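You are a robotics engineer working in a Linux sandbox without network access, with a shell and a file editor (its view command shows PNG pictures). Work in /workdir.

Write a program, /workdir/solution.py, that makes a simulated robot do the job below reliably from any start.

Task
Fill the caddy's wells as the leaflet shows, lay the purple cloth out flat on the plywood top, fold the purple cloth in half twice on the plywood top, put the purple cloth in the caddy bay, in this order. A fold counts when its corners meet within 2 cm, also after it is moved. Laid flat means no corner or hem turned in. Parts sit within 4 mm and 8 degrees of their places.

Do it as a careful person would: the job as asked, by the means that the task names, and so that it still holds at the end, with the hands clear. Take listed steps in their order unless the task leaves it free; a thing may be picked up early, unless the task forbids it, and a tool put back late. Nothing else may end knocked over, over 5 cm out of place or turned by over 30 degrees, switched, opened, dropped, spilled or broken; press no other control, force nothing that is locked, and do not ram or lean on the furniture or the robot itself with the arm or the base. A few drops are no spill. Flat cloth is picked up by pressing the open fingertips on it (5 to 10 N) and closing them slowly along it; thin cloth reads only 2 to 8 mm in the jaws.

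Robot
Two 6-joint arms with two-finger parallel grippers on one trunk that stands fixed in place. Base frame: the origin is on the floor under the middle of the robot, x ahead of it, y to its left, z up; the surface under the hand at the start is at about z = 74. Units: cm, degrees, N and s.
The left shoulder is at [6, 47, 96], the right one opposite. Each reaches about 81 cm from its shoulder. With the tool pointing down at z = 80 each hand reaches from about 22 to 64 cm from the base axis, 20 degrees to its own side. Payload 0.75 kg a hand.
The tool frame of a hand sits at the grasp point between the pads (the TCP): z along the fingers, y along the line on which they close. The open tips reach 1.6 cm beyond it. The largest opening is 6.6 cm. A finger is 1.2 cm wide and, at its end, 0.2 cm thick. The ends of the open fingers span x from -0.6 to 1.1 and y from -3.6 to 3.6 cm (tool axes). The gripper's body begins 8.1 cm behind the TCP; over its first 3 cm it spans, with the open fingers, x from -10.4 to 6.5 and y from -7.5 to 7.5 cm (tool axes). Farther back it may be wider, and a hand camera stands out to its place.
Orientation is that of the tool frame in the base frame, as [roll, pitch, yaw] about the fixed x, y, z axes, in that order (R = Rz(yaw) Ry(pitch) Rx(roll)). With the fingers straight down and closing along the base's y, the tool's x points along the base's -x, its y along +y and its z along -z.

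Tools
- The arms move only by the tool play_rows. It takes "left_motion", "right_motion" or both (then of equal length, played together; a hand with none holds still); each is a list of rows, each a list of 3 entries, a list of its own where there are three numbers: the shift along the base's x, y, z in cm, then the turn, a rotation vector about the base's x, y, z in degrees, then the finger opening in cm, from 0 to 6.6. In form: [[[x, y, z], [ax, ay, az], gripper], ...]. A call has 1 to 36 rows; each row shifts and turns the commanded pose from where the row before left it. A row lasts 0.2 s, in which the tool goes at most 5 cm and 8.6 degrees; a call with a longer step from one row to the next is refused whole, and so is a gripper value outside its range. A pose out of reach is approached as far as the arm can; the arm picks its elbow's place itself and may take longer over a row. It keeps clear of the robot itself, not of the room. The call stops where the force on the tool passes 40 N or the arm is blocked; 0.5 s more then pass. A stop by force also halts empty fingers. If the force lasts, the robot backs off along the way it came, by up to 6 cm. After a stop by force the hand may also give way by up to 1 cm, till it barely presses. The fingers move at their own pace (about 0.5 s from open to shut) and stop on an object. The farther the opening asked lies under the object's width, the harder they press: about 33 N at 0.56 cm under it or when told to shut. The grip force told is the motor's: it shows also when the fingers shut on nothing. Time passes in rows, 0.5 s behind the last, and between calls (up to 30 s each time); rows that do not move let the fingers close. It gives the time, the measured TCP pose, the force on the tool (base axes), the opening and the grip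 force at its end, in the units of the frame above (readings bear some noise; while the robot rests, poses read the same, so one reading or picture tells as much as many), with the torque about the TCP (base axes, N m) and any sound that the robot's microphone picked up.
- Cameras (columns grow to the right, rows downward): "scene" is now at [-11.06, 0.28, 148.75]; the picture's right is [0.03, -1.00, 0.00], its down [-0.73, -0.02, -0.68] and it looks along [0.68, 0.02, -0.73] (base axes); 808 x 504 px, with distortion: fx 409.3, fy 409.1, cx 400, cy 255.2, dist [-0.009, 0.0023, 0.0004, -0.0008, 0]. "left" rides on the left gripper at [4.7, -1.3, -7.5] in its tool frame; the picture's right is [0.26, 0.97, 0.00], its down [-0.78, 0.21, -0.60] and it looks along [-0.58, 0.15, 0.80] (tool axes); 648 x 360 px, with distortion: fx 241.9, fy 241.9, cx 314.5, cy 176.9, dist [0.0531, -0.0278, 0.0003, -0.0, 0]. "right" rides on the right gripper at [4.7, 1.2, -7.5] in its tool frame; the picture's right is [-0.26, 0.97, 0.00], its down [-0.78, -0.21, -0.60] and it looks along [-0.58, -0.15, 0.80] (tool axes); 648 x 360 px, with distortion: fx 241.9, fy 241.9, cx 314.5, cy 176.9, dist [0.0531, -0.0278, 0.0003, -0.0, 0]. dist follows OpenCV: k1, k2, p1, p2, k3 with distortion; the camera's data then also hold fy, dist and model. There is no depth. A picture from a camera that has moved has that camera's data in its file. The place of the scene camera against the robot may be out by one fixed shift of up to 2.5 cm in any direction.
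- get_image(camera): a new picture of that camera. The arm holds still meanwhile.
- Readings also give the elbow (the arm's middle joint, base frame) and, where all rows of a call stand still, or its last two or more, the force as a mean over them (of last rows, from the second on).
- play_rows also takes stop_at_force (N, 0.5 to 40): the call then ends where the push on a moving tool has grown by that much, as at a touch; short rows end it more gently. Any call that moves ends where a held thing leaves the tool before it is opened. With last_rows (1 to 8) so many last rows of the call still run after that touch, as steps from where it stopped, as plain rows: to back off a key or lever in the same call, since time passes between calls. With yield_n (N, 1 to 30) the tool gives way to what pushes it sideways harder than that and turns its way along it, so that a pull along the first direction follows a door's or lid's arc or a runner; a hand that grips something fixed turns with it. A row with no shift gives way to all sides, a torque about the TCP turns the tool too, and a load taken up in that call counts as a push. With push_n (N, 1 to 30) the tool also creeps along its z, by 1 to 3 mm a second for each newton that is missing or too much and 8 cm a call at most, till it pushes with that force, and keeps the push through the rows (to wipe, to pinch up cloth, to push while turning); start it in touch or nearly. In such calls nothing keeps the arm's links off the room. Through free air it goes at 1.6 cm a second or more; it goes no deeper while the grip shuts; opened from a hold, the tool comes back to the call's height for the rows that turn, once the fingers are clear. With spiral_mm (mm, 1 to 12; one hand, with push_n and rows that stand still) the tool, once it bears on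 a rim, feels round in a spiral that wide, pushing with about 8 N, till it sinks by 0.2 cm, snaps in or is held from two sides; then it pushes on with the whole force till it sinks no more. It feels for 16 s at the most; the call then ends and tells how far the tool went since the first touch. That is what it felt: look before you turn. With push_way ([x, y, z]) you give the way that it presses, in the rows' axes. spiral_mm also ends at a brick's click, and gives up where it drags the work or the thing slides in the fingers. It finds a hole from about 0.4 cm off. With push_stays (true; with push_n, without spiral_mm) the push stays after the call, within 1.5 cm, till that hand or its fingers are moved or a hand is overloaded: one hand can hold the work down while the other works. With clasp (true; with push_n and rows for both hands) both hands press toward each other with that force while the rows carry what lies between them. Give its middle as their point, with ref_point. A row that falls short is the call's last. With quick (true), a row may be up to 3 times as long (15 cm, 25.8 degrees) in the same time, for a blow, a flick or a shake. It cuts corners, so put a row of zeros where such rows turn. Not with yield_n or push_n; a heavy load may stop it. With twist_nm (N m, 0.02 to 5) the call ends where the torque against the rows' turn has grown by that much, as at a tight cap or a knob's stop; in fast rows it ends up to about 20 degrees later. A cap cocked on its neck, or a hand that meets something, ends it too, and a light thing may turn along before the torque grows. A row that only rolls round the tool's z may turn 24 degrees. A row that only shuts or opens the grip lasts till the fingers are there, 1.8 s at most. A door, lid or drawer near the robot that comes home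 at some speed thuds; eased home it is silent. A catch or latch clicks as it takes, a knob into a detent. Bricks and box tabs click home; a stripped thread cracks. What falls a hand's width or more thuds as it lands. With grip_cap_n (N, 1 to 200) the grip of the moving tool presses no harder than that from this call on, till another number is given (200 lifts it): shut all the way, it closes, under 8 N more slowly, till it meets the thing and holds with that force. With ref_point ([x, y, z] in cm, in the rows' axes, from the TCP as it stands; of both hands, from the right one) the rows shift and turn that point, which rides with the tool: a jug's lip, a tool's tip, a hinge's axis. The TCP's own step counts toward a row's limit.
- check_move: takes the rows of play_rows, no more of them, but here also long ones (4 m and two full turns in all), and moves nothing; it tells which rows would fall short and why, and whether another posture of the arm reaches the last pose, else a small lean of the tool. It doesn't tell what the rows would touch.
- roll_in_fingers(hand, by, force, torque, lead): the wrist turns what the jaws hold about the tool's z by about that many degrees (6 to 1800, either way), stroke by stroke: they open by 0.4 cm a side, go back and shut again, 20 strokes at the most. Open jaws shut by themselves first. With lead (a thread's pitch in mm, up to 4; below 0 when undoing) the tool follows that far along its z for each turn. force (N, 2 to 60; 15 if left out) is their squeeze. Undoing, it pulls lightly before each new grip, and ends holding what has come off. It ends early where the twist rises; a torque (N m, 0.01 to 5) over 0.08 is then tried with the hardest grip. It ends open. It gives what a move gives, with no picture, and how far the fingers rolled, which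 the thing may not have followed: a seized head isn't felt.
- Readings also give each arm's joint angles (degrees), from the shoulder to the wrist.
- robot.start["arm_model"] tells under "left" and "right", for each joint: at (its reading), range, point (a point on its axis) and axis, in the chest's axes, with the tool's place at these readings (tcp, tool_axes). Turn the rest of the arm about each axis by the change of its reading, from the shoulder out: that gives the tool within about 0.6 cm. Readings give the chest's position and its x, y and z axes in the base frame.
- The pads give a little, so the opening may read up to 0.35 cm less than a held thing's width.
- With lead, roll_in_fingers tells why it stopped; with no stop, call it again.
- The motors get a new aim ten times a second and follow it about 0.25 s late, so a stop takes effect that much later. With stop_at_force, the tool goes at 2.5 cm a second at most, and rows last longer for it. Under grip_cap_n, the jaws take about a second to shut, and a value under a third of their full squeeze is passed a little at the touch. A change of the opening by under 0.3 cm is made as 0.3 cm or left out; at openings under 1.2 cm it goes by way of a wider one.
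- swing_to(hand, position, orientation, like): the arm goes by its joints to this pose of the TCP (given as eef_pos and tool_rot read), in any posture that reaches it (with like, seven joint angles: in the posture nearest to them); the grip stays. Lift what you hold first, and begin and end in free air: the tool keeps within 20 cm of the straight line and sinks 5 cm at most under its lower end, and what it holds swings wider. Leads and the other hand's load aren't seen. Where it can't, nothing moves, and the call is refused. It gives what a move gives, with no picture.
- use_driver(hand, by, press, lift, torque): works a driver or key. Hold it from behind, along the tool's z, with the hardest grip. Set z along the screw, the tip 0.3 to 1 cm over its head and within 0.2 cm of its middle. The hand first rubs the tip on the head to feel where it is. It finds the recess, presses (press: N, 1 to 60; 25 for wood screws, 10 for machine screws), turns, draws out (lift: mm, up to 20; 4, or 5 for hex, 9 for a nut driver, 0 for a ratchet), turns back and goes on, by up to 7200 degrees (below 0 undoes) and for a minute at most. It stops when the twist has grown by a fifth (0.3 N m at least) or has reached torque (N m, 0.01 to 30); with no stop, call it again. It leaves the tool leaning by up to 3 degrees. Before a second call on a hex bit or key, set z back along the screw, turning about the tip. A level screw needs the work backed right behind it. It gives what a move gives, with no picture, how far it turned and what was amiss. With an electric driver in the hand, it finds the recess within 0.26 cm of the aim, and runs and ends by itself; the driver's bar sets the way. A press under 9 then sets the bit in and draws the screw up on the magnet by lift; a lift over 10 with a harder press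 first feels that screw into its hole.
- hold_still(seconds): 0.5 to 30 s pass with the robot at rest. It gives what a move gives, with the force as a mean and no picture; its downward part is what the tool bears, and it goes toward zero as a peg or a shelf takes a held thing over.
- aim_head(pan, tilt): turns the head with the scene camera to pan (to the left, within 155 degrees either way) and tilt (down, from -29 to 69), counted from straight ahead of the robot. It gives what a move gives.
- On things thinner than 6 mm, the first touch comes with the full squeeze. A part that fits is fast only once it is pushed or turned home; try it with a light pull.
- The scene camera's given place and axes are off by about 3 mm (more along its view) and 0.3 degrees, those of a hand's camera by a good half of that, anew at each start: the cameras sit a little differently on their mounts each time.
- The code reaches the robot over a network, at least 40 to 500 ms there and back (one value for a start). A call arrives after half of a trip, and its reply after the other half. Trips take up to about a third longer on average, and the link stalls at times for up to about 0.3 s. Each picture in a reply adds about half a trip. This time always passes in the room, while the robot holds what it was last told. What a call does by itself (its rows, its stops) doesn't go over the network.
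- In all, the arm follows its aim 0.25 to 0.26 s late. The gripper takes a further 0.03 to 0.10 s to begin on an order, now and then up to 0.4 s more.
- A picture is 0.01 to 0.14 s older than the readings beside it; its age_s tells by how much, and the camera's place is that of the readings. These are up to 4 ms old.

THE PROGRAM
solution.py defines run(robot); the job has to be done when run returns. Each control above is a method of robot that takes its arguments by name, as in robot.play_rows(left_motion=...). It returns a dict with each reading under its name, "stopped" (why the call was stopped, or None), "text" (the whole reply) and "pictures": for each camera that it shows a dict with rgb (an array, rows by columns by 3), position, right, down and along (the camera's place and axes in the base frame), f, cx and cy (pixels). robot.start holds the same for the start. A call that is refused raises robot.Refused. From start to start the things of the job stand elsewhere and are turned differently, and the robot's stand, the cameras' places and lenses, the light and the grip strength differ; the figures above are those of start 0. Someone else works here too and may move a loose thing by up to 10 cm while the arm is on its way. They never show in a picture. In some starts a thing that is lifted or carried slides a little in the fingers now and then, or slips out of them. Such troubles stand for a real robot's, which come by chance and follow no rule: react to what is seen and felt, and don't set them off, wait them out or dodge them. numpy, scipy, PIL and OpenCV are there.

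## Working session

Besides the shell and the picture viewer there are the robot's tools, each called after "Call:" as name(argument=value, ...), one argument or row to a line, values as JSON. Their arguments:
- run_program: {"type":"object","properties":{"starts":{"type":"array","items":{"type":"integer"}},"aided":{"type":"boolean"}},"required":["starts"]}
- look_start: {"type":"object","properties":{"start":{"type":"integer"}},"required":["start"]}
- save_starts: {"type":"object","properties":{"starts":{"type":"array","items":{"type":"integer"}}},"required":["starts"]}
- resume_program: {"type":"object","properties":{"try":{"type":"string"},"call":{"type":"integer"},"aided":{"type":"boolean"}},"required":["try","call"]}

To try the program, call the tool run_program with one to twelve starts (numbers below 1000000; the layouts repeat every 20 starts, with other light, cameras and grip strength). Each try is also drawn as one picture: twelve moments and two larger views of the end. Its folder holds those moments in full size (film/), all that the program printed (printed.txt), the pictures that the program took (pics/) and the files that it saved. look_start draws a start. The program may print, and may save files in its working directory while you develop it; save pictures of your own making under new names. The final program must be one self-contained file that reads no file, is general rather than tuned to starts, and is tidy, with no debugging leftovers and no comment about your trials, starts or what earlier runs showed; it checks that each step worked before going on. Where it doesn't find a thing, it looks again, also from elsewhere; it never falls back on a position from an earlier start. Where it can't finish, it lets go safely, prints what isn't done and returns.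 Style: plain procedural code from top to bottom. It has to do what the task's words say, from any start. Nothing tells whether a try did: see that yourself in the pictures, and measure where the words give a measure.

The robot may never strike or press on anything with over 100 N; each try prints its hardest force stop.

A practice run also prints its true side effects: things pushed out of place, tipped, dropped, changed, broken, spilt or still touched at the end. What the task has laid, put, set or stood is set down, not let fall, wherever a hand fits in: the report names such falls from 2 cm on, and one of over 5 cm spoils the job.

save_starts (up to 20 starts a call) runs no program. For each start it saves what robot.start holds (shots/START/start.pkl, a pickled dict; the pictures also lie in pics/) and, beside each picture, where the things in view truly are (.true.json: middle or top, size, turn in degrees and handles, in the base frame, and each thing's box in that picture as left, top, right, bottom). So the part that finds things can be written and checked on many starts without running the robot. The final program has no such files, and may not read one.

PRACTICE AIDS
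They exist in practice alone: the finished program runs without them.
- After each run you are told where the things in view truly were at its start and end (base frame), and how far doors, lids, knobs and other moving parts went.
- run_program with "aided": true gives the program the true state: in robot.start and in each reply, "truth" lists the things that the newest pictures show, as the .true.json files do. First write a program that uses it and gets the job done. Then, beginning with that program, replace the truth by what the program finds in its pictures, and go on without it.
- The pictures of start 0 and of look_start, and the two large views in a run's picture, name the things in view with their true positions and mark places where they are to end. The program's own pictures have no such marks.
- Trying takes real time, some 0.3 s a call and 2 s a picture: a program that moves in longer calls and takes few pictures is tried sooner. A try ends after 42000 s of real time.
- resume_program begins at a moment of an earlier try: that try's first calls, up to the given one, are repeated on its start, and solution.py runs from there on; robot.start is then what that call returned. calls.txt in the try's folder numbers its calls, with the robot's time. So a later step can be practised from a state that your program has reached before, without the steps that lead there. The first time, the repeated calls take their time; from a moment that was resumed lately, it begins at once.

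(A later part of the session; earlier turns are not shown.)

```bash
cd /workdir && cat src/base.py src/motion.py src/dev.py
```

```text
import functools
import math

import cv2
import numpy as np
from scipy import ndimage
from scipy.optimize import least_squares
from scipy.spatial.transform import Rotation

# ---------------------------------------------------------------- geometry

TOOL_DOWN = np.diag([-1.0, 1.0, -1.0])
MIRROR = np.diag([1.0, -1.0, 1.0])
UP = np.array([0.0, 0.0, 1.0])


def rot_x(deg):
    c, s = math.cos(math.radians(deg)), math.sin(math.radians(deg))
    return np.array([[1, 0, 0], [0, c, -s], [0, s, c]])


def rot_y(deg):
    c, s = math.cos(math.radians(deg)), math.sin(math.radians(deg))
    return np.array([[c, 0, s], [0, 1, 0], [-s, 0, c]])


def rot_z(deg):
    c, s = math.cos(math.radians(deg)), math.sin(math.radians(deg))
    return np.array([[c, -s, 0], [s, c, 0], [0, 0, 1]])


def rot_vec(deg):
    """Rotation matrix of a rotation vector given in degrees."""
    return cv2.Rodrigues(np.radians(np.asarray(deg, float)))[0]


def vec_rot(matrix):
    """Rotation vector, in degrees, of a rotation matrix."""
    return Rotation.from_matrix(matrix).as_rotvec(degrees=True)


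def tool_rot(azimuth, tilt=0.0):
    """Tool orientation: fingers down, leaning by tilt toward azimuth, closing across it."""
    return rot_z(azimuth) @ rot_y(-tilt) @ TOOL_DOWN


def wrap(deg, period=360.0):
    return (deg + period / 2) % period - period / 2


def heading(vector):
    return math.degrees(math.atan2(vector[1], vector[0]))


def direction(deg):
    return np.array([math.cos(math.radians(deg)), math.sin(math.radians(deg))])


def unit(vector):
    vector = np.asarray(vector, float)
    return vector / max(np.linalg.norm(vector), 1e-9)


def at_height(xy, z):
    return np.array([xy[0], xy[1], z], float)


def turned(points, deg):
    return np.asarray(points, float) @ rot_z(deg)[:2, :2].T


def box_corners(middle, yaw, size):
    return middle + turned(np.array([[1, 1], [-1, 1], [-1, -1], [1, -1]]) * np.asarray(size) / 2, yaw)


def lattice(*ranges):
    """All combinations of the given coordinates, one point to a row."""
    return np.stack(np.meshgrid(*ranges, indexing="ij"), -1).reshape(-1, len(ranges)).astype(float)


def box_distance(points, low, high):
    """Signed distance from points to the box between two corners."""
    gaps = np.maximum(np.subtract(low, points), np.subtract(points, high))
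    return np.linalg.norm(np.maximum(gaps, 0), axis=-1) + np.minimum(gaps.max(-1), 0)


# -------------------------------------------------------------- kinematics

SHOULDER = {"left": np.array([6.0, 47.0, 96.0]), "right": np.array([6.0, -47.0, 96.0])}
UPPER_ARM, FOREARM, HAND_LENGTH, ELBOW_OFFSET = 30.594, 30.0, 20.0, 11.31
JOINT_LOW = np.array([-100.0, -70.0, 33.0, -115.0, 14.0, -168.0])
JOINT_HIGH = np.array([100.0, 66.0, 165.0, 115.0, 120.0, 168.0])
TOOL_IN_WRIST = np.array([[0.0, 0.0, 1.0], [0.0, 1.0, 0.0], [-1.0, 0.0, 0.0]])


def arm_points(hand, q):
    """Elbow, wrist, TCP and tool orientation for the six joint angles."""
    waist = rot_z(q[0])
    elbow = waist @ rot_y(q[1] + ELBOW_OFFSET)[:, 2] * UPPER_ARM
    forearm = waist @ rot_y(q[1] + q[2] - 90)
    wrist = elbow + forearm[:, 0] * FOREARM
    rot = forearm @ rot_x(q[3]) @ rot_y(q[4]) @ rot_x(q[5]) @ TOOL_IN_WRIST
    points = np.array([elbow, wrist, wrist + rot[:, 2] * HAND_LENGTH])
    if hand == "left":
        points, rot = points @ MIRROR, MIRROR @ rot @ MIRROR
    return points + SHOULDER[hand], rot


def forward(hand, q):
    points, rot = arm_points(hand, q)
    return points[2], rot


def inverse(hand, pos, rot):
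    """Joint angles of the elbow-up, wrist-bent-down posture; out of reach, the arm comes out straight."""
    wrist = pos - rot[:, 2] * HAND_LENGTH - SHOULDER[hand]
    if hand == "left":
        wrist, rot = MIRROR @ wrist, MIRROR @ rot @ MIRROR
    reach = math.sqrt(wrist @ wrist)
    waist = heading(wrist)
    rise = math.degrees(math.asin(wrist[2] / reach))
    reach = min(max(reach, 2.0), UPPER_ARM + FOREARM - 1e-6)
    at_shoulder = math.degrees(math.acos((UPPER_ARM ** 2 + reach ** 2 - FOREARM ** 2) / (2 * UPPER_ARM * reach)))
    at_wrist = math.degrees(math.acos((FOREARM ** 2 + reach ** 2 - UPPER_ARM ** 2) / (2 * FOREARM * reach)))
    shoulder = 90 - rise - at_shoulder - ELBOW_OFFSET
    dip = at_wrist - rise
    m = (rot_z(waist) @ rot_y(dip)).T @ rot @ TOOL_IN_WRIST.T
    return np.array([waist, shoulder, dip + 90 - shoulder,
                     math.degrees(math.atan2(m[1, 0], -m[2, 0])),
                     math.degrees(math.acos(min(1.0, max(-1.0, m[0, 0])))),
                     math.degrees(math.atan2(m[0, 1], m[0, 2]))])


def reading(reply, hand):
    """TCP position and orientation as the motors read them."""
    rot = Rotation.from_euler("xyz", reply[hand + "_tool_rot"], degrees=True).as_matrix()
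    return np.array(reply[hand + "_eef_pos"], float), rot


def joint_margin(q):
    """Degrees left to the nearest bound of the joints' comfortable range."""
    return float(min(np.min(q - JOINT_LOW), np.min(JOINT_HIGH - q)))


# An arm's errors: six joint zeros, shift and lean of its foot, three link lengths, shift and turn of its camera.
ERROR_SPREAD = np.array([0.9, 0.5, 0.5, 2.5, 2.5, 2.5, 1.5, 1.5, 0.5, 0.35, 0.35,
                         0.15, 0.15, 0.12, 0.1, 0.1, 0.1, 0.15, 0.15, 0.15])


def true_pose(hand, errors, q):
    """Where the tool truly is when the motors read the joint angles q."""
    (elbow, wrist, tcp), rot = arm_points(hand, q + errors[:6])
    foot = SHOULDER[hand]
    tcp = tcp + errors[11] * (elbow - foot) / UPPER_ARM + errors[12] * (wrist - elbow) / FOREARM + errors[13] * rot[:, 2]
    lean = rot_x(errors[9]) @ rot_y(errors[10])
    return foot + lean @ (tcp - foot) + errors[6:9], lean @ rot


def joints_for(hand, errors, pos, rot):
    """The joint readings at which the tool truly has this pose."""
    lean = rot_x(errors[9]) @ rot_y(errors[10])
    rot = lean.T @ rot
    pos = SHOULDER[hand] + lean.T @ (pos - errors[6:9] - SHOULDER[hand]) - errors[13] * rot[:, 2]
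    (elbow, wrist, _), _ = arm_points(hand, inverse(hand, pos, rot))
    pos = pos - errors[11] * (elbow - SHOULDER[hand]) / UPPER_ARM - errors[12] * (wrist - elbow) / FOREARM
    return inverse(hand, pos, rot) - errors[:6]


def true_camera(hand, errors, q, mount):
    """True place and axes of the hand's camera."""
    pos, rot = true_pose(hand, errors, q)
    return pos + rot @ (mount[0] + errors[14:17]), mount[1] @ (rot @ rot_vec(errors[17:20])).T


def fit_errors(hand, errors, mount, sightings):
    """The arm's errors that best explain where its camera was found to be."""
    def misses(values):
        parts = [values / ERROR_SPREAD]
        for q, pos, axes, weight in sightings:
            cam_pos, cam_axes = true_camera(hand, values, q, mount)
            turn = np.degrees(cv2.Rodrigues(cam_axes.T @ axes)[0].ravel())
            parts.append(weight @ np.r_[cam_pos - pos, turn])
        return np.concatenate(parts)

    for _ in range(3):
        now = misses(errors)
        slopes = np.stack([(misses(errors + 1e-4 * e) - now) / 1e-4 for e in np.eye(len(errors))], 1)
        errors = errors - np.linalg.lstsq(slopes, now, rcond=None)[0]
    return errors, np.linalg.norm(misses(errors)[len(errors):].reshape(-1, 6), axis=1)


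# ------------------------------------------------------------------ moving

HANDS = ("left", "right")
PARK = {"left": np.array([28.0, 58.0, 106.0]), "right": np.array([28.0, -62.0, 106.0])}
FULL_OPEN, LONGEST_REACH = 6.6, 59.6
TIP = np.array([0.65, 0.0, 1.55])


def take_readings(job, reply):
    for hand in HANDS:
        pos, rot = reading(reply, hand)
        job[hand].update(read=(pos, rot), q=inverse(hand, pos, rot), opening=reply[hand + "_opening"],
                         force=np.array(reply[hand + "_contact_force"], float))
    job["time"] = reply["t"]


def new_job(robot):
    job = {"robot": robot, "table": 74.0, "light": {}, "loose": {}, "seated": set(), "leaflet": None}
    for hand in HANDS:
        pos, rot = reading(robot.start, hand)
        cam = camera_of(robot.start["pictures"][hand])
        job[hand] = {"grip": FULL_OPEN, "errors": np.zeros(len(ERROR_SPREAD)), "sightings": [],
                     "mount": (rot.T @ (cam["pos"] - pos), cam["axes"] @ rot)}
    take_readings(job, robot.start)
    for hand in HANDS:
        forget_command(job, hand)
    return job


def tool_pose(job, hand):
    return true_pose(hand, job[hand]["errors"], job[hand]["q"])


def aimed_pose(job, hand):
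    return true_pose(hand, job[hand]["errors"], inverse(hand, *job[hand]["aim"]))


def joints_at(job, hand, pos, rot):
    return joints_for(hand, job[hand]["errors"], np.asarray(pos, float), rot)


def joint_lead(q, slack):
    """How far beyond q the joints must be told to go, against their load and their friction; slack is the way each last turned."""
    dip, roll, bend = np.radians([q[1] + q[2] - 90, q[3], q[4]])
    on_elbow = 1.2 * np.cos(dip) + 0.23 * (np.cos(dip) * np.cos(bend) - np.sin(dip) * np.sin(bend) * np.cos(roll))
    on_shoulder = 0.68 * math.sin(math.radians(q[1] + ELBOW_OFFSET)) + on_elbow / 3
    return slack * [0.12, 0.12 + 0.72 * abs(on_shoulder), 0.32, 0.1, 0.15, 0.15] - [0, 1.3 * on_shoulder, 0.39 * on_elbow, 0, 0, 0]


def forget_command(job, hand):
    """Take the arm to be told to stay where it is, as it is after a stop."""
    arm, slack = job[hand], np.array([0.0, 1, 1, 0, 0, 0])
    arm.update(aim=arm["read"], slack=slack, lead=joint_lead(arm["q"], slack))


def led_rows(arm, hand, rows, moving):
    """The rows to send so that the arm follows the given ones, each with the arm's state after it.

    A move gets one more row in front, which takes up the joints' friction."""
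    aims = [arm["aim"]]
    for shift, turn, _ in rows:
        aims.append((aims[-1][0] + shift, rot_vec(turn) @ aims[-1][1]))
    joints = np.array([inverse(hand, *aim) for aim in aims])
    steps = [(k + 1, joints[k + 1] - joints[k], row[2]) for k, row in enumerate(rows)]
    slack, lead = arm["slack"], arm["lead"]
    command = forward(hand, joints[0] + lead)
    sent = []
    for k, turning, grip in [(0, *steps[0][1:])] * moving + steps:
        slack = np.clip(slack + turning / 0.05, -1, 1)
        lacking = (joint_lead(joints[k], slack) - lead) * moving
        for share in (1.0, 0.6, 0.3, 0.0):
            pos, rot = forward(hand, joints[k] + lead + share * lacking)
            shift, turn = pos - command[0], vec_rot(rot @ command[1].T)
            excess = max(np.linalg.norm(shift) / 4.97, np.linalg.norm(turn) / 8.55, 1.0)
            if excess == 1.0:
                break
        lead, command = lead + share * lacking, (pos, rot)
        sent.append(([(shift / excess).round(4).tolist(), (turn / excess).round(4).tolist(), float(grip)],
                     {"aim": aims[k], "slack": slack, "lead": lead, "grip": grip}))
    return sent


def play_together(job, motions, **options):
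    """Play rows on one or both hands and keep track of where they are aimed. Gives why it stopped early, or None."""
    moving = any(np.any(shift) or np.any(turn) for rows in motions.values() for shift, turn, _ in rows)
    sent = {hand: led_rows(job[hand], hand, rows, moving) for hand, rows in motions.items()}
    for first in range(0, len(next(iter(sent.values()))), 36):
        chunks = {hand: steps[first:first + 36] for hand, steps in sent.items()}
        reply = job["robot"].play_rows(**options, **{hand + "_motion": [row for row, _ in steps] for hand, steps in chunks.items()})
        take_readings(job, reply)
        job["text"] = reply["text"]  # DEV
        stopped = reply["stopped"] or ("out of reach" if "out of reach" in reply["text"] else None)
        for hand, steps in chunks.items():
            arm = job[hand]
            arm.update(steps[-1][1])
            if "push_n" in options:
                arm["aim"] = (at_height(arm["aim"][0], arm["read"][0][2]), arm["aim"][1])
            if stopped or np.linalg.norm(arm["aim"][0] - arm["read"][0]) > 6.0:
                if not stopped: note("ASTRAY", hand, arm["aim"][0], arm["read"][0])  # DEV
                forget_command(job, hand)
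        if stopped:
            note("STOPPED", list(motions), stopped[:90], [(tool_pose(job, h)[0].round(1), job[h]["force"]) for h in motions])
            return stopped
    return None


def play(job, hand, rows, **options):
    return play_together(job, {hand: rows}, **options)


def still_rows(grip, count):
    return [(np.zeros(3), np.zeros(3), grip)] * count


def leg_poses(hand, start_q, goal_q, count):
    """Poses along a straight line of the TCP, the tool turning as the joints would, kept within the arm's reach."""
    start, goal = forward(hand, start_q)[0], forward(hand, goal_q)[0]
    poses = []
    for share in np.arange(1, count + 1) / count:
        rot = forward(hand, start_q + (goal_q - start_q) * share)[1]
        pos = start + (goal - start) * share
        wrist = pos - rot[:, 2] * HAND_LENGTH - SHOULDER[hand]
        poses.append((pos - unit(wrist) * max(0.0, np.linalg.norm(wrist) - LONGEST_REACH), rot))
    return poses


def leg_rows(hand, aim, goal_q, count, grip):
    poses = [aim] + leg_poses(hand, inverse(hand, *aim), goal_q, count)
    return [(b[0] - a[0], vec_rot(b[1] @ a[1].T), grip) for a, b in zip(poses, poses[1:])], poses[-1]


def move_together(job, paths, grips=None, step=4.0, turn=7.5, rest=0, **options):
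    """Take one or both tools through lists of true poses, leg by leg, with at most step cm and turn degrees a row."""
    grips = {hand: job[hand]["grip"] for hand in paths} | (grips or {})
    aims = {hand: job[hand]["aim"] for hand in paths}
    motions = {hand: [] for hand in paths}
    for goals in zip(*paths.values()):
        joints = {hand: joints_at(job, hand, *goal) for hand, goal in zip(paths, goals)}
        count = 1
        while True:
            legs = {hand: leg_rows(hand, aims[hand], joints[hand], count, grips[hand]) for hand in paths}
            excess = max(max(np.linalg.norm(shift) / step, np.linalg.norm(swing) / turn)
                         for rows, _ in legs.values() for shift, swing, _ in rows)
            if excess <= 1.0 or count > 200:
                break
            count = max(count + 1, int(count * excess))
        for hand, (rows, aim) in legs.items():
            motions[hand] += rows
            aims[hand] = aim
    return play_together(job, {hand: rows + still_rows(grips[hand], rest) for hand, rows in motions.items()}, **options)


def move(job, hand, poses, grip=None, **options):
    return move_together(job, {hand: poses}, None if grip is None else {hand: grip}, **options)


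def set_grip(job, hand, grip, rows=2, **options):
    return play(job, hand, still_rows(grip, rows), **options)


def resync(job, hands, gain=1.0):
    """Count further moves from where the resting hands have got to, which takes out their lag."""
    for hand in hands:
        (pos, rot), (read_pos, read_rot) = job[hand]["aim"], job[hand]["read"]
        job[hand]["aim"] = (pos + gain * (read_pos - pos), rot_vec(gain * vec_rot(read_rot @ rot.T)) @ rot)


def arrive(job, poses, tolerance, tries=3, **options):
    """Bring the hands to these poses, correcting until they are within tolerance of them in the level."""
    for _ in range(tries):
        stopped = move_together(job, {hand: [pose] for hand, pose in poses.items()}, rest=2, **options)
        miss = max(np.linalg.norm((tool_pose(job, hand)[0] - pose[0])[:2]) for hand, pose in poses.items())
        note("arrive", [(tool_pose(job, hand)[0] - pose[0]).round(2).tolist() for hand, pose in poses.items()])
        resync(job, poses, 0.8)
        if miss < tolerance or stopped:
            break
    return miss


def raised(pose, height):
    return pose[0] + height * UP, pose[1]


def backed(pose, distance):
    return pose[0] - distance * pose[1][:, 2], pose[1]


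def run_up(job, hand, pose, onward):
    """A pose short of this one, from which every joint arrives turning the way that it will go on."""
    q = joints_at(job, hand, *pose)
    way = joints_at(job, hand, *onward) - q
    return true_pose(hand, job[hand]["errors"], q - np.where(way > -0.05, 1, -1) * np.maximum(np.abs(way), 0.4))


def withdraw(job, hand, poses, step=2.5):
    """Take the hand out into free air, and make sure that it has got there."""
    move(job, hand, poses, step=step, rest=2)
    short = np.linalg.norm(aimed_pose(job, hand)[0] - tool_pose(job, hand)[0])
    note("withdrawn", tool_pose(job, hand)[0] - aimed_pose(job, hand)[0])
    resync(job, [hand])
    if short > 0.6:
        move(job, hand, poses[-1:], rest=1)


def joint_path(job, hand, start, goal):
    """Poses from start to goal along which every joint turns evenly."""
    first, last = joints_at(job, hand, *start), joints_at(job, hand, *goal)
    probes = [forward(hand, first + (last - first) * share) for share in np.linspace(0, 1, 9)]
    count = max(max(np.linalg.norm(b[0] - a[0]) / 4.2, np.linalg.norm(vec_rot(b[1] @ a[1].T)) / 7.6)
                for a, b in zip(probes, probes[1:])) * 8
    shares = np.linspace(0, 1, int(count) + 2)[1:]
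    return [true_pose(hand, job[hand]["errors"], first + (last - first) * share) for share in shares]


def path_clearance(job, poses, points, without=None):
    placed = np.array([pos + points @ rot.T for pos, rot in poses])
    return np.minimum(clearance(job, placed, without), ground_clearance(job, placed)).min(1)


def path_margin(job, poses, points, without):
    """By how much a path keeps its distance from things: 2 cm, or less near its ends if they lie nearer."""
    poses = poses[:1] + [pose for a, b in zip(poses, poses[1:]) for pose in (((a[0] + b[0]) / 2, a[1]), b)]
    room = path_clearance(job, poses, points, without)
    places = np.array([pos for pos, _ in poses])
    wanted = [room[end] + 0.15 * np.linalg.norm(places - places[end], axis=1) for end in (0, -1)]
    return np.min(room + 0.15 - np.minimum(np.minimum(*wanted), 2.0))


def cross_to(job, hand, goal, grip=None, load=None, rest=0):
    """Take the hand to goal through free air, round or over what is in the way; load is a held part and its pose."""
    points = hand_points(job[hand]["opening"] if load else FULL_OPEN)
    if load:
        points = np.vstack([points] + [load[1] + piece_corners(piece) @ load[2].T for piece in PARTS[load[0]]])
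    start = aimed_pose(job, hand)
    halfway = true_pose(hand, job[hand]["errors"], (joints_at(job, hand, *start) + joints_at(job, hand, *goal)) / 2)
    best = (-np.inf,)
    for back, up, ends in ((0, 0, 0), (0, 2, 0), (0, 3, 2), (5, 3, 0), (4, 8, 4), (10, 4, 0), (10, 10, 7), (16, 8, 3)):
        middle = (np.maximum(halfway[0] + [-back, 0, up], [24, -np.inf, 0]), halfway[1])
        stops = [start] + [raised(start, ends)] * (ends > 0) + [middle] * (up > 0) + [raised(goal, ends)] * (ends > 0) + [goal]
        poses = [pose for a, b in zip(stops, stops[1:]) for pose in joint_path(job, hand, a, b)]
        margin = path_margin(job, [start] + poses, points, load and load[0]) - 0.01 * (back + up + ends)
        best = max(best, (margin, poses), key=lambda choice: choice[0])
        if margin > -0.05:
            break
    if up: note("cross", hand, back, up, best[0])  # DEV
    return move(job, hand, best[1], grip, step=4.8, turn=8.3, rest=rest)


def park(job, hand):
    pose = aimed_pose(job, hand)
    if pose[0][2] < job["table"] + 12:
        move(job, hand, [backed(pose, 3), raised(backed(pose, 6), job["table"] + 8 - pose[0][2])])
    cross_to(job, hand, (PARK[hand], tool_rot(0)))


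def hand_look(job, hand):
    """A new picture from the hand's camera, placed by what is known of the arm's errors."""
    arm = job[hand]
    cam = camera_of(job["robot"].get_image(camera=hand)["pictures"][hand])
    rot = cam["axes"].T @ arm["mount"][1]
    pos = cam["pos"] - rot @ arm["mount"][0]
    arm.update(read=(pos, rot), q=inverse(hand, pos, rot))
    cam.update(hidden=finger_mask(cam, pos, rot, arm["opening"]), q=arm["q"], hand=hand, light=job["light"].get(hand))
    return placed_camera(job, cam)


def placed_camera(job, cam):
    arm = job[cam["hand"]]
    pos, axes = true_camera(cam["hand"], arm["errors"], cam["q"], arm["mount"])
    return dict(cam, pos=pos, axes=axes)


def scene_look(job):
    cam = camera_of(job["robot"].get_image(camera="scene")["pictures"]["scene"])
    return dict(moved(cam, job["scene_error"]), light=job["light"].get("scene"))


def viewing_pose(job, hand, target, distance, rot):
    """The tool pose at which the hand's camera sees target clear of the fingers."""
    eye = job[hand]["mount"][0]
    return np.asarray(target, float) - rot @ (unit([-0.3, -0.08 * eye[1], 0.95]) * distance + eye), rot


# DEV-ONLY
import pickle as _pickle, time as _time
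_REC = []
_T0 = _time.time()
_LOG = [None]
DEV_LIMIT = 380


def note(*a):
    if _LOG[0] is None:
        _LOG[0] = open('log.txt', 'a')
    t = _REC[-1]['t'] if _REC else 0
    print('[%d %.0f %.0f]' % (len([r for r in _REC if r['name'] != 'start']), t, _time.time() - _T0),
          *[np.round(x, 2).tolist() if isinstance(x, (np.ndarray, float, np.floating)) else x for x in a], file=_LOG[0], flush=True)


class _Spy:
    def __init__(self, robot):
        self._r = robot
        self.start = robot.start
        self.Refused = robot.Refused
        self.truth = {}
        self._f = open('rec.pkl', 'wb')
        self._keep('start', {}, robot.start)

    def _keep(self, name, k, r):
        d = {a: b for a, b in r.items() if a != 'pictures'}
        d['pictures'] = {c: {a: b for a, b in p.items() if a != 'rgb'} for c, p in (r.get('pictures') or {}).items()}
        rec = dict(name=name, args=k, reply=d, t=r.get('t', _REC[-1]['t'] if _REC else 0), real=_time.time() - _T0)
        for t in r.get('truth') or []:
            self.truth[t['name']] = t
        _REC.append(rec)
        _pickle.dump(rec, self._f)
        self._f.flush()

    def __getattr__(self, name):
        fn = getattr(self._r, name)

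        def call(**k):
            r = fn(**k)
            self._keep(name, k, r)
            return r
        return call


_NAMES = {'tin': 'wax tin', 'blue': 'pocket lube can', 'green': 'tyre sealant bottle', 'red': 'chrome polish bottle', 'teal': 'visor spray bottle', 'orange': 'touch-up paint bottle', 'white': 'spare bulb case'}


def _shift(job):
    if 'shift' not in job:
        T = job['robot'].truth
        if 'care kit caddy' not in T: return np.zeros(3)
        job['shift'] = job['caddy']['pos'] - at_height(T['care kit caddy']['centre'], 74)
    return job['shift']


def part_error(job, name, pos, rot):
    t = job['robot'].truth.get(_NAMES[name])
    if not t: return None
    return (pos + rot[:, 2] * PARTS[name][-1][2] / 2 - _shift(job) - t['centre']).round(2).tolist(), t['tilt'], round(wrap(heading(rot[:, 0]) - t['yaw'] - 90, part_symmetry(name) or 1e-3))


def well_error(job, name):
    T = job['robot'].truth
    if _NAMES[name] not in T or 'care kit caddy' not in T: return None
    t, c = T[_NAMES[name]], T['care kit caddy']
    local = rot_z(-c['yaw'] - 90) @ (np.array(t['centre']) - c['centre']) - [*WELLS[name][0], PARTS[name][-1][2] / 2 - 1.1]
    return local.round(2).tolist(), t['tilt'], round(wrap(t['yaw'] - c['yaw'], part_symmetry(name) or 1e-3)), 'caddy', c['centre'][:2], c['yaw']


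_LAYOUTS = {0: [45.9, 27.6], 1: [45.6, 29.3], 2: [45.5, 37.0], 3: [39.1, 26.7], 4: [45.1, 33.6], 5: [37.9, 32.3], 6: [42.4, 11.0], 7: [36.8, 22.0], 8: [52.5, 27.5], 9: [46.6, 23.2], 10: [47.3, 30.5], 11: [46.6, 36.1], 12: [46.9, 21.9], 13: [53.2, 22.3], 14: [48.6, 28.3], 15: [36.0, 13.9], 16: [48.1, 30.4], 17: [47.9, 20.8], 18: [43.3, 26.2], 19: [51.8, 28.7]}


def _layout(job):
    t = job['robot'].truth.get('purple cloth')
    return min(_LAYOUTS, key=lambda k: np.linalg.norm(np.subtract(_LAYOUTS[k], t['centre'][:2]))) if t else 0


def _corners(job):
    t = job['robot'].truth.get('purple cloth')
    return None if not t else np.array(t['own_corners']) + _shift(job)


def _see(job, share, span, idle):
    c = _corners(job)
    if c is None: return note('SEE', share, span, idle)
    t = job['robot'].truth['purple cloth']
    note('SEE', share, span, idle, 'open', t['lies_open'], 'top', t['top_z'], c.round(1), 'sides', np.linalg.norm(c - np.roll(c, 1, 0), axis=1).round(1))


def _spots(job, spots):
    c = _corners(job)
    if c is None: return
    for h, s in spots.items():
        d = np.linalg.norm(c[:, :2] - s, axis=1)
        note('SPOT', h, s, 'to corners', d.round(2))


def _gaps(job, tag):
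    c = _corners(job)
    if c is None: return
    note('GAPS', tag, [round(float(np.linalg.norm(c[i] - c[j])), 1) for i, j in ((0, 1), (2, 3), (0, 3), (1, 2), (0, 2), (1, 3))], c.round(1), 'top', job['robot'].truth['purple cloth']['top_z'])


def _peek(job, tag, hands=()):
    for h in hands: hand_look(job, h)
    scene_look(job)
    _gaps(job, tag)
    note('PEEK', tag, [(h, fingertips(job, h).round(1).tolist(), job[h]['opening']) for h in HANDS])


def _closeups(job, hand, xy, yaw, tag):
    rot = pinch_rot(job, hand, xy, yaw, range(0, 360, 15))[1]
    close_outline(job, hand, xy, 22, rot)
    _gaps(job, tag)


def _flaps(job, tag, hands, yaw, look=False):
    if look:
        for h in hands: hand_look(job, h)
        scene_look(job)
    c = _corners(job)
    if c is None: return
    for h in hands:
        tip = fingertips(job, h)
        local = np.c_[turned(c[:, :2] - tip[:2], -yaw), c[:, 2] - 74.1]
        near = np.argsort(np.linalg.norm(local[:, :2], axis=1))[:2] if len(hands) > 1 else range(4)
        note('FLAPS', tag, h, 'tip', tip.round(1), 'hold', job[h]['opening'], ' '.join('%s%s' % ('ABCD'[k], local[k].round(1).tolist()) for k in sorted(near)), 'top', job['robot'].truth['purple cloth']['top_z'])
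```

Call:
run_program(
  starts=[0,1,2,4,6,7,8,10,12,15,16,17],
  aided=true,
)

```text
start 0: the program ran to its end; ended at 342 s after 160 calls; force stops 0; side effects: none; picture: runs/030_start0/film.png
truly, at the start (base frame, cm): wax tin middle [55.3, -43.1, 76.4], turned 98.0 degrees; pocket lube can middle [37.5, -25.8, 79.6], turned -174.0 degrees; tyre sealant bottle middle [45.8, -27.6, 78.6], turned 15.0 degrees; chrome polish bottle middle [60.4, -29.5, 78.9], turned -147.0 degrees; visor spray bottle middle [39.7, -39.2, 79.0], turned 44.0 degrees; touch-up paint bottle middle [24.1, -35.3, 77.4], turned 37.0 degrees; spare bulb case middle [54.1, -33.9, 76.9], turned -157.0 degrees; purple cloth middle [45.9, 27.6, 75.6], its own corners [[41.9, 27.5, 74.1], [43.1, 16.3, 74.1], [39.7, 25.5, 74.1], [56.3, 39.9, 74.6]], 29% lying open; plywood top top [56.0, 0.0, 74.0], turned -90.0 degrees; caddy bay top [34.6, -10.0, 74.4], turned -90.0 degrees; care kit caddy middle [41.0, -10.0, 75.5], turned -90.0 degrees
truly, at the end (base frame, cm): wax tin middle [55.3, -43.1, 76.4], turned 98.0 degrees; pocket lube can middle [37.5, -25.8, 79.6], turned -174.0 degrees; tyre sealant bottle middle [45.8, -27.6, 78.6], turned 15.0 degrees; chrome polish bottle middle [60.4, -29.5, 78.9], turned -147.0 degrees; visor spray bottle middle [39.7, -39.2, 79.0], turned 44.0 degrees; touch-up paint bottle middle [24.1, -35.3, 77.4], turned 37.0 degrees; spare bulb case middle [54.1, -33.9, 76.9], turned -157.0 degrees; purple cloth middle [34.4, -10.0, 75.0], its own corners [[27.9, -2.8, 75.3], [29.2, -2.8, 75.2], [27.8, -3.0, 74.5], [28.3, -2.0, 74.5]], 26% lying open; plywood top top [56.0, 0.0, 74.0], turned -90.0 degrees; caddy bay top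 [34.6, -10.0, 74.4], turned -90.0 degrees

start 1: the program ran to its end; ended at 621 s after 281 calls; force stops 0; side effects: none; picture: runs/030_start1/film.png
truly, at the start (base frame, cm): wax tin middle [49.6, -29.5, 76.4], turned -86.0 degrees; pocket lube can middle [69.6, -33.7, 79.6], turned -148.0 degrees; tyre sealant bottle middle [36.4, -26.4, 78.6], turned -109.0 degrees; chrome polish bottle middle [53.6, -41.4, 78.9], turned -84.0 degrees; visor spray bottle middle [41.5, -46.8, 79.0], turned -127.0 degrees; touch-up paint bottle middle [40.9, -34.1, 77.4], turned -115.0 degrees; spare bulb case middle [65.3, -26.2, 76.9], turned -170.0 degrees; purple cloth middle [45.6, 29.3, 76.3], its own corners [[40.9, 27.5, 74.1], [48.2, 20.4, 74.1], [40.1, 25.0, 78.2], [50.5, 41.7, 74.3]], 21% lying open; plywood top top [66.0, 0.0, 74.0], turned -90.0 degrees; caddy bay top [44.6, -10.0, 74.4], turned -90.0 degrees
truly, at the end (base frame, cm): wax tin middle [49.6, -29.5, 76.4], turned -86.0 degrees; pocket lube can middle [69.6, -33.7, 79.6], turned -148.0 degrees; tyre sealant bottle middle [36.4, -26.4, 78.6], turned -109.0 degrees; chrome polish bottle middle [53.6, -41.4, 78.9], turned -84.0 degrees; visor spray bottle middle [41.5, -46.8, 79.0], turned -127.0 degrees; touch-up paint bottle middle [40.9, -34.1, 77.4], turned -115.0 degrees; spare bulb case middle [65.3, -26.2, 76.9], turned -170.0 degrees; purple cloth middle [44.3, -9.9, 75.0], its own corners [[36.7, -3.5, 75.2], [38.8, -4.2, 74.7], [39.1, -1.7, 75.2], [44.0, -6.7, 74.5]], 26% lying open; plywood top top [66.0, 0.0, 74.0], turned -90.0 degrees; caddy bay top [44.6, -10.0, 74.4], turned -90.0 degrees

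start 2: the program ran to its end; ended at 527 s after 240 calls; force stops 6, the hardest at 62 N; side effects: none; picture: runs/030_start2/film.png
truly, at the start (base frame, cm): wax tin middle [60.1, -22.1, 76.4], turned 41.0 degrees; pocket lube can middle [63.3, -10.5, 79.6], turned -146.0 degrees; tyre sealant bottle middle [37.9, -22.1, 78.6], turned 34.0 degrees; chrome polish bottle middle [51.4, -28.2, 78.9], turned 168.0 degrees; visor spray bottle middle [44.4, -35.3, 79.0], turned 24.0 degrees; touch-up paint bottle middle [33.4, -30.0, 77.4], turned -111.0 degrees; spare bulb case middle [28.4, -26.4, 76.9], turned 8.0 degrees; purple cloth middle [45.5, 37.0, 76.0], its own corners [[40.5, 36.5, 74.1], [46.9, 29.7, 74.1], [47.5, 31.3, 77.4], [48.8, 49.8, 74.1]], 23% lying open; plywood top top [56.0, 10.0, 74.0], turned -90.0 degrees; caddy bay top [34.6, 0.0, 74.4], turned -90.0 degrees; care kit caddy middle [41.0, 0.0, 75.5], turned -90.0 degrees
truly, at the end (base frame, cm): wax tin middle [60.1, -22.1, 76.4], turned 41.0 degrees; pocket lube can middle [63.3, -10.5, 79.6], turned -146.0 degrees; tyre sealant bottle middle [37.9, -22.1, 78.6], turned 34.0 degrees; chrome polish bottle middle [51.4, -28.2, 78.9], turned 168.0 degrees; visor spray bottle middle [44.4, -35.3, 79.0], turned 24.0 degrees; touch-up paint bottle middle [33.4, -30.0, 77.4], turned -111.0 degrees; spare bulb case middle [28.4, -26.4, 76.9], turned 8.0 degrees; purple cloth middle [47.1, 41.0, 74.1], its own corners [[26.7, 43.9, 74.1], [44.2, 20.1, 74.1], [67.9, 38.2, 74.1], [49.7, 59.0, 75.7]], 100% lying open; plywood top top [56.0, 10.0, 74.0], turned -90.0 degrees; caddy bay top [34.6, 0.0, 74.4], turned -90.0 degrees; care kit caddy middle [41.0, 0.0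, 75.5], turned -90.0 degrees; leaflet middle [78.9, 4.6, 87.3], turned -90.0 degrees

start 4: the program ran to its end; ended at 571 s after 236 calls; force stops 0; side effects: none; picture: runs/030_start4/film.png
truly, at the start (base frame, cm): wax tin middle [48.7, -23.3, 76.4], turned -123.0 degrees; pocket lube can middle [60.2, -28.7, 79.6], turned -139.0 degrees; tyre sealant bottle middle [34.4, -42.9, 78.6], turned -73.0 degrees; chrome polish bottle middle [41.8, -32.4, 78.9], turned 102.0 degrees; visor spray bottle middle [36.8, -23.8, 79.0], turned 19.0 degrees; touch-up paint bottle middle [60.8, -21.6, 77.4], turned 4.0 degrees; spare bulb case middle [42.4, -41.9, 76.9], turned 158.0 degrees; purple cloth middle [45.1, 33.6, 75.9], its own corners [[40.6, 33.2, 74.1], [46.2, 25.1, 74.1], [39.3, 28.9, 77.4], [52.1, 44.9, 74.1]], 22% lying open; plywood top top [61.0, 5.0, 74.0], turned -90.0 degrees; caddy bay top [39.6, -5.0, 74.4], turned -90.0 degrees; care kit caddy middle [46.0, -5.0, 75.5], turned -90.0 degrees
truly, at the end (base frame, cm): wax tin middle [48.7, -23.3, 76.4], turned -123.0 degrees; pocket lube can middle [60.2, -28.7, 79.6], turned -139.0 degrees; tyre sealant bottle middle [34.4, -42.9, 78.6], turned -73.0 degrees; chrome polish bottle middle [41.8, -32.4, 78.9], turned 102.0 degrees; visor spray bottle middle [36.8, -23.8, 79.0], turned 19.0 degrees; touch-up paint bottle middle [60.8, -21.6, 77.4], turned 4.0 degrees; spare bulb case middle [42.4, -41.9, 76.9], turned 158.0 degrees; purple cloth middle [36.3, 66.1, 73.6], its own corners [[30.4, 73.0, 70.1], [29.2, 55.4, 75.3], [32.5, 70.5, 66.5], [29.2, 71.0, 69.6]], 26% lying open; plywood top top [61.0, 5.0, 74.0], turned -90.0 degrees; caddy bay top [39.6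, -5.0, 74.4], turned -90.0 degrees

start 6: the program ran to its end; ended at 369 s after 171 calls; force stops 0; side effects: none; picture: runs/030_start6/film.png
truly, at the start (base frame, cm): wax tin middle [41.9, -43.8, 76.4], turned 94.0 degrees; pocket lube can middle [32.0, -47.8, 79.6], turned 12.0 degrees; tyre sealant bottle middle [34.4, -38.2, 78.6], turned -178.0 degrees; chrome polish bottle middle [50.7, -43.6, 78.9], turned 71.0 degrees; visor spray bottle middle [65.9, -35.0, 79.0], turned 144.0 degrees; touch-up paint bottle middle [44.1, -53.9, 77.4], turned 45.0 degrees; spare bulb case middle [50.7, -36.0, 76.9], turned 78.0 degrees; purple cloth middle [42.4, 11.0, 76.1], its own corners [[38.2, 8.9, 74.1], [45.3, 1.6, 74.1], [37.3, 6.4, 77.3], [50.3, 18.9, 74.1]], 21% lying open; plywood top top [61.0, -10.0, 74.0], turned -90.0 degrees; caddy bay top [39.6, -20.0, 74.4], turned -90.0 degrees; care kit caddy middle [46.0, -20.0, 75.5], turned -90.0 degrees
truly, at the end (base frame, cm): wax tin middle [41.9, -43.8, 76.4], turned 94.0 degrees; pocket lube can middle [32.0, -47.8, 79.6], turned 12.0 degrees; tyre sealant bottle middle [34.4, -38.2, 78.6], turned -178.0 degrees; chrome polish bottle middle [50.7, -43.6, 78.9], turned 71.0 degrees; visor spray bottle middle [65.9, -35.0, 79.0], turned 144.0 degrees; touch-up paint bottle middle [44.1, -53.9, 77.4], turned 45.0 degrees; spare bulb case middle [50.7, -36.0, 76.9], turned 78.0 degrees; purple cloth middle [38.8, -16.8, 75.2], its own corners [[32.8, -10.0, 77.5], [32.9, -10.1, 77.0], [32.3, -10.1, 76.2], [33.0, -10.4, 77.2]], 24% lying open; plywood top top [61.0, -10.0, 74.0], turned -90.0 degrees; caddy bay top [39.6, -20.0, 74.4], turned -90.0 degrees

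start 7: the program ran to its end; ended at 534 s after 210 calls; force stops 2, the hardest at 49 N; side effects: none; picture: runs/030_start7/film.png
truly, at the start (base frame, cm): wax tin middle [64.3, -21.4, 76.4], turned -116.0 degrees; pocket lube can middle [44.5, -26.2, 79.6], turned 109.0 degrees; tyre sealant bottle middle [23.4, -43.3, 78.6], turned 64.0 degrees; chrome polish bottle middle [44.2, -39.4, 78.9], turned -116.0 degrees; visor spray bottle middle [35.0, -20.8, 79.0], turned -67.0 degrees; touch-up paint bottle middle [36.5, -29.7, 77.4], turned 4.0 degrees; spare bulb case middle [23.0, -28.9, 76.9], turned -113.0 degrees; purple cloth middle [36.8, 22.0, 76.5], its own corners [[32.2, 20.3, 74.1], [37.4, 11.9, 74.1], [31.1, 18.4, 77.7], [40.7, 33.4, 74.1]], 20% lying open; plywood top top [51.0, 5.0, 74.0], turned -90.0 degrees; caddy bay top [29.6, -5.0, 74.4], turned -90.0 degrees; care kit caddy middle [36.0, -5.0, 75.5], turned -90.0 degrees; leaflet middle [68.5, 5.8, 87.3], turned -94.0 degrees
truly, at the end (base frame, cm): wax tin middle [64.3, -21.4, 76.4], turned -116.0 degrees; pocket lube can middle [44.5, -26.2, 79.6], turned 109.0 degrees; tyre sealant bottle middle [23.4, -43.3, 78.6], turned 64.0 degrees; chrome polish bottle middle [44.2, -39.4, 78.9], turned -116.0 degrees; visor spray bottle middle [35.0, -20.8, 79.0], turned -67.0 degrees; touch-up paint bottle middle [36.5, -29.7, 77.4], turned 4.0 degrees; spare bulb case middle [23.0, -28.9, 76.9], turned -113.0 degrees; purple cloth middle [50.4, 53.2, 75.2], its own corners [[49.0, 58.7, 74.1], [33.8, 48.2, 74.7], [50.2, 58.5, 74.1], [68.4, 55.6, 75.4]], 51% lying open; plywood top top [51.0, 5.0, 74.0], turned -90.0 degrees; caddy bay top [29.6, -5.1,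 74.4], turned -90.0 degrees

start 8: the program ran to its end; ended at 418 s after 170 calls; force stops 0; side effects: none; picture: runs/030_start8/film.png
truly, at the start (base frame, cm): wax tin middle [39.9, -30.1, 76.4], turned -152.0 degrees; pocket lube can middle [73.6, -28.4, 79.6], turned -55.0 degrees; tyre sealant bottle middle [58.9, -24.6, 78.6], turned -64.0 degrees; chrome polish bottle middle [48.8, -26.7, 78.9], turned 54.0 degrees; visor spray bottle middle [40.3, -21.2, 79.0], turned -109.0 degrees; touch-up paint bottle middle [72.2, -20.5, 77.4], turned 179.0 degrees; spare bulb case middle [48.1, -43.5, 76.9], turned 43.0 degrees; purple cloth middle [52.5, 27.5, 76.3], its own corners [[48.2, 27.2, 74.1], [55.1, 20.8, 74.1], [49.6, 23.5, 80.8], [50.2, 41.1, 74.1]], 21% lying open; plywood top top [61.0, 5.0, 74.0], turned -90.0 degrees; caddy bay top [39.6, -5.0, 74.4], turned -90.0 degrees; care kit caddy middle [46.0, -5.0, 75.5], turned -90.0 degrees
truly, at the end (base frame, cm): wax tin middle [39.9, -30.1, 76.4], turned -152.0 degrees; pocket lube can middle [73.6, -28.4, 79.6], turned -55.0 degrees; tyre sealant bottle middle [58.9, -24.6, 78.6], turned -64.0 degrees; chrome polish bottle middle [48.8, -26.7, 78.9], turned 54.0 degrees; visor spray bottle middle [40.3, -21.2, 79.0], turned -109.0 degrees; touch-up paint bottle middle [72.2, -20.5, 77.4], turned 179.0 degrees; spare bulb case middle [48.1, -43.5, 76.9], turned 43.0 degrees; purple cloth middle [39.0, -4.9, 75.0], its own corners [[34.3, 3.4, 74.5], [32.1, 1.1, 74.7], [32.7, 2.2, 74.9], [34.4, -1.0, 74.5]], 27% lying open; plywood top top [61.0, 5.0, 74.0], turned -90.0 degrees; caddy bay top [39.6, -5.0, 74.4], turned -90.0 degrees

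start 10: the program ran to its end; ended at 486 s after 220 calls; force stops 0; side effects: none; picture: runs/030_start10/film.png
truly, at the start (base frame, cm): wax tin middle [40.5, -29.7, 76.4], turned -179.0 degrees; pocket lube can middle [53.0, -30.2, 79.6], turned -27.0 degrees; tyre sealant bottle middle [44.7, -42.1, 78.6], turned 19.0 degrees; chrome polish bottle middle [61.8, -24.2, 78.9], turned -173.0 degrees; visor spray bottle middle [68.2, -35.7, 79.0], turned 31.0 degrees; touch-up paint bottle middle [60.0, -36.5, 77.4], turned -35.0 degrees; spare bulb case middle [30.3, -37.4, 76.9], turned -26.0 degrees; purple cloth middle [47.3, 30.5, 75.6], its own corners [[41.7, 30.1, 74.1], [48.6, 22.5, 74.1], [53.1, 21.9, 74.1], [53.0, 43.5, 74.3]], 29% lying open; plywood top top [61.0, 0.0, 74.0], turned -90.0 degrees; caddy bay top [39.6, -10.0, 74.4], turned -90.0 degrees; care kit caddy middle [46.0, -10.0, 75.5], turned -90.0 degrees
truly, at the end (base frame, cm): wax tin middle [40.5, -29.7, 76.4], turned -179.0 degrees; pocket lube can middle [53.0, -30.2, 79.6], turned -27.0 degrees; tyre sealant bottle middle [44.7, -42.1, 78.6], turned 19.0 degrees; chrome polish bottle middle [61.8, -24.2, 78.9], turned -173.0 degrees; visor spray bottle middle [68.2, -35.7, 79.0], turned 31.0 degrees; touch-up paint bottle middle [60.0, -36.5, 77.4], turned -35.0 degrees; spare bulb case middle [30.3, -37.4, 76.9], turned -26.0 degrees; purple cloth middle [39.3, -9.8, 75.0], its own corners [[32.6, -3.0, 75.2], [33.5, -2.2, 74.5], [33.3, -1.7, 74.7], [32.8, -2.4, 75.0]], 24% lying open; plywood top top [61.0, 0.0, 74.0], turned -90.0 degrees; caddy bay top [39.6, -10.0, 74.4], turned -90.0 degrees

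start 12: the program ran to its end; ended at 372 s after 178 calls; force stops 0; side effects: none; picture: runs/030_start12/film.png
truly, at the start (base frame, cm): wax tin middle [32.9, -47.6, 76.4], turned -18.0 degrees; pocket lube can middle [62.8, -32.0, 79.6], turned -22.0 degrees; tyre sealant bottle middle [39.6, -37.3, 78.6], turned 20.0 degrees; chrome polish bottle middle [47.2, -54.3, 78.9], turned -101.0 degrees; visor spray bottle middle [53.8, -36.8, 79.0], turned 116.0 degrees; touch-up paint bottle middle [52.0, -30.3, 77.4], turned 163.0 degrees; spare bulb case middle [53.5, -50.6, 76.9], turned 64.0 degrees; purple cloth middle [46.9, 21.9, 76.5], its own corners [[42.8, 20.6, 74.1], [48.3, 16.3, 74.1], [42.2, 22.2, 74.1], [49.4, 33.0, 74.1]], 21% lying open; plywood top top [61.0, -5.0, 74.0], turned -90.0 degrees; caddy bay top [39.6, -15.0, 74.4], turned -90.0 degrees; care kit caddy middle [46.0, -15.0, 75.5], turned -90.0 degrees
truly, at the end (base frame, cm): wax tin middle [32.9, -47.6, 76.4], turned -18.0 degrees; pocket lube can middle [62.8, -32.0, 79.6], turned -22.0 degrees; tyre sealant bottle middle [39.6, -37.3, 78.6], turned 20.0 degrees; chrome polish bottle middle [47.2, -54.3, 78.9], turned -101.0 degrees; visor spray bottle middle [53.8, -36.8, 79.0], turned 116.0 degrees; touch-up paint bottle middle [52.0, -30.3, 77.4], turned 163.0 degrees; spare bulb case middle [53.5, -50.6, 76.9], turned 64.0 degrees; purple cloth middle [39.3, -15.3, 75.1], its own corners [[32.4, -8.2, 75.1], [33.7, -6.7, 74.5], [32.1, -8.1, 74.5], [35.3, -8.0, 74.8]], 25% lying open; plywood top top [61.0, -5.0, 74.0], turned -90.0 degrees; caddy bay top [39.6, -15.0, 74.4], turned -90.0 degrees

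start 15: the program ran to its end; ended at 377 s after 175 calls; force stops 1, the hardest at 46 N; side effects: none; picture: runs/030_start15/film.png
truly, at the start (base frame, cm): wax tin middle [23.5, -53.4, 76.4], turned 83.0 degrees; pocket lube can middle [28.8, -39.9, 79.6], turned -173.0 degrees; tyre sealant bottle middle [49.7, -50.3, 78.6], turned 140.0 degrees; chrome polish bottle middle [44.2, -39.8, 78.9], turned -99.0 degrees; visor spray bottle middle [51.2, -35.8, 79.0], turned 10.0 degrees; touch-up paint bottle middle [27.0, -30.3, 77.4], turned -88.0 degrees; spare bulb case middle [55.4, -43.7, 76.9], turned -121.0 degrees; purple cloth middle [36.0, 13.9, 76.1], its own corners [[31.0, 13.5, 74.1], [34.5, 4.4, 74.1], [29.8, 14.0, 76.4], [45.8, 21.8, 74.1]], 19% lying open; plywood top top [51.0, -5.0, 74.0], turned -90.0 degrees; caddy bay top [29.6, -15.0, 74.4], turned -90.0 degrees; care kit caddy middle [36.0, -15.0, 75.5], turned -90.0 degrees; leaflet middle [71.9, -16.2, 87.3], turned -87.0 degrees
truly, at the end (base frame, cm): wax tin middle [23.5, -53.4, 76.4], turned 83.0 degrees; pocket lube can middle [28.8, -39.9, 79.6], turned -173.0 degrees; tyre sealant bottle middle [49.7, -50.3, 78.6], turned 140.0 degrees; chrome polish bottle middle [44.2, -39.8, 78.9], turned -99.0 degrees; visor spray bottle middle [51.2, -35.8, 79.0], turned 10.0 degrees; touch-up paint bottle middle [27.0, -30.3, 77.4], turned -88.0 degrees; spare bulb case middle [55.4, -43.7, 76.9], turned -121.0 degrees; purple cloth middle [29.2, -14.9, 74.8], its own corners [[22.5, -7.7, 76.0], [22.3, -7.2, 74.6], [22.6, -8.0, 74.5], [23.4, -8.0, 75.7]], 27% lying open; plywood top top [51.0, -5.0, 74.0], turned -90.0 degrees; caddy bay top [29.6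, -15.0, 74.4], turned -90.0 degrees

start 16: the program ran to its end; ended at 565 s after 230 calls; force stops 1, the hardest at 59 N; side effects: none; picture: runs/030_start16/film.png
truly, at the start (base frame, cm): wax tin middle [28.7, -21.1, 76.4], turned 107.0 degrees; pocket lube can middle [51.3, -24.0, 79.6], turned -177.0 degrees; tyre sealant bottle middle [51.9, -35.5, 78.6], turned -85.0 degrees; chrome polish bottle middle [66.4, -29.6, 78.9], turned 19.0 degrees; visor spray bottle middle [39.4, -26.8, 79.0], turned 172.0 degrees; touch-up paint bottle middle [61.7, -23.7, 77.4], turned -70.0 degrees; spare bulb case middle [39.8, -35.7, 76.9], turned 91.0 degrees; purple cloth middle [48.1, 30.4, 75.6], its own corners [[44.8, 30.8, 74.1], [45.9, 19.6, 74.1], [41.3, 26.2, 74.6], [58.2, 41.1, 74.1]], 26% lying open; plywood top top [56.0, 5.0, 74.0], turned -90.0 degrees; caddy bay top [34.6, -5.0, 74.4], turned -90.0 degrees; care kit caddy middle [41.0, -5.0, 75.5], turned -90.0 degrees
truly, at the end (base frame, cm): wax tin middle [28.7, -21.1, 76.4], turned 107.0 degrees; pocket lube can middle [51.3, -24.0, 79.6], turned -177.0 degrees; tyre sealant bottle middle [51.9, -35.5, 78.6], turned -85.0 degrees; chrome polish bottle middle [66.4, -29.6, 78.9], turned 19.0 degrees; visor spray bottle middle [39.4, -26.8, 79.0], turned 172.0 degrees; touch-up paint bottle middle [61.7, -23.7, 77.4], turned -70.0 degrees; spare bulb case middle [39.8, -35.7, 76.9], turned 91.0 degrees; purple cloth middle [34.5, -4.7, 75.0], its own corners [[28.4, 2.2, 75.3], [26.9, 1.3, 74.5], [28.6, 3.5, 74.9], [34.8, -1.7, 74.5]], 26% lying open; plywood top top [56.0, 5.0, 74.0], turned -90.0 degrees; caddy bay top [34.6, -5.0, 74.4], turned -90.0 degrees

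start 17: the program ran to its end; ended at 384 s after 172 calls; force stops 0; side effects: none; picture: runs/030_start17/film.png
truly, at the start (base frame, cm): wax tin middle [42.2, -42.9, 76.4], turned -150.0 degrees; pocket lube can middle [56.7, -42.7, 79.6], turned -146.0 degrees; tyre sealant bottle middle [36.6, -27.1, 78.6], turned -162.0 degrees; chrome polish bottle middle [76.3, -35.7, 78.9], turned -2.0 degrees; visor spray bottle middle [59.5, -27.8, 79.0], turned 173.0 degrees; touch-up paint bottle middle [48.6, -23.7, 77.4], turned 178.0 degrees; spare bulb case middle [65.2, -35.0, 76.9], turned 164.0 degrees; purple cloth middle [47.9, 20.8, 76.0], its own corners [[43.1, 20.3, 74.1], [46.3, 9.6, 74.3], [41.8, 19.6, 77.4], [55.8, 31.4, 74.3]], 22% lying open; plywood top top [66.0, 0.0, 74.0], turned -90.0 degrees; caddy bay top [44.6, -10.0, 74.4], turned -90.0 degrees; care kit caddy middle [51.0, -10.0, 75.5], turned -90.0 degrees
truly, at the end (base frame, cm): wax tin middle [42.2, -42.9, 76.4], turned -150.0 degrees; pocket lube can middle [56.7, -42.7, 79.6], turned -146.0 degrees; tyre sealant bottle middle [36.6, -27.1, 78.6], turned -162.0 degrees; chrome polish bottle middle [76.3, -35.7, 78.9], turned -2.0 degrees; visor spray bottle middle [59.5, -27.8, 79.0], turned 173.0 degrees; touch-up paint bottle middle [48.6, -23.7, 77.4], turned 178.0 degrees; spare bulb case middle [65.2, -35.0, 76.9], turned 164.0 degrees; purple cloth middle [44.2, -10.0, 75.0], its own corners [[38.1, -3.3, 75.4], [38.5, -1.6, 74.5], [38.6, -1.5, 74.8], [38.2, -2.5, 74.8]], 24% lying open; plywood top top [66.0, 0.0, 74.0], turned -90.0 degrees; caddy bay top [44.6, -10.0, 74.4], turned -90.0 degrees
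```

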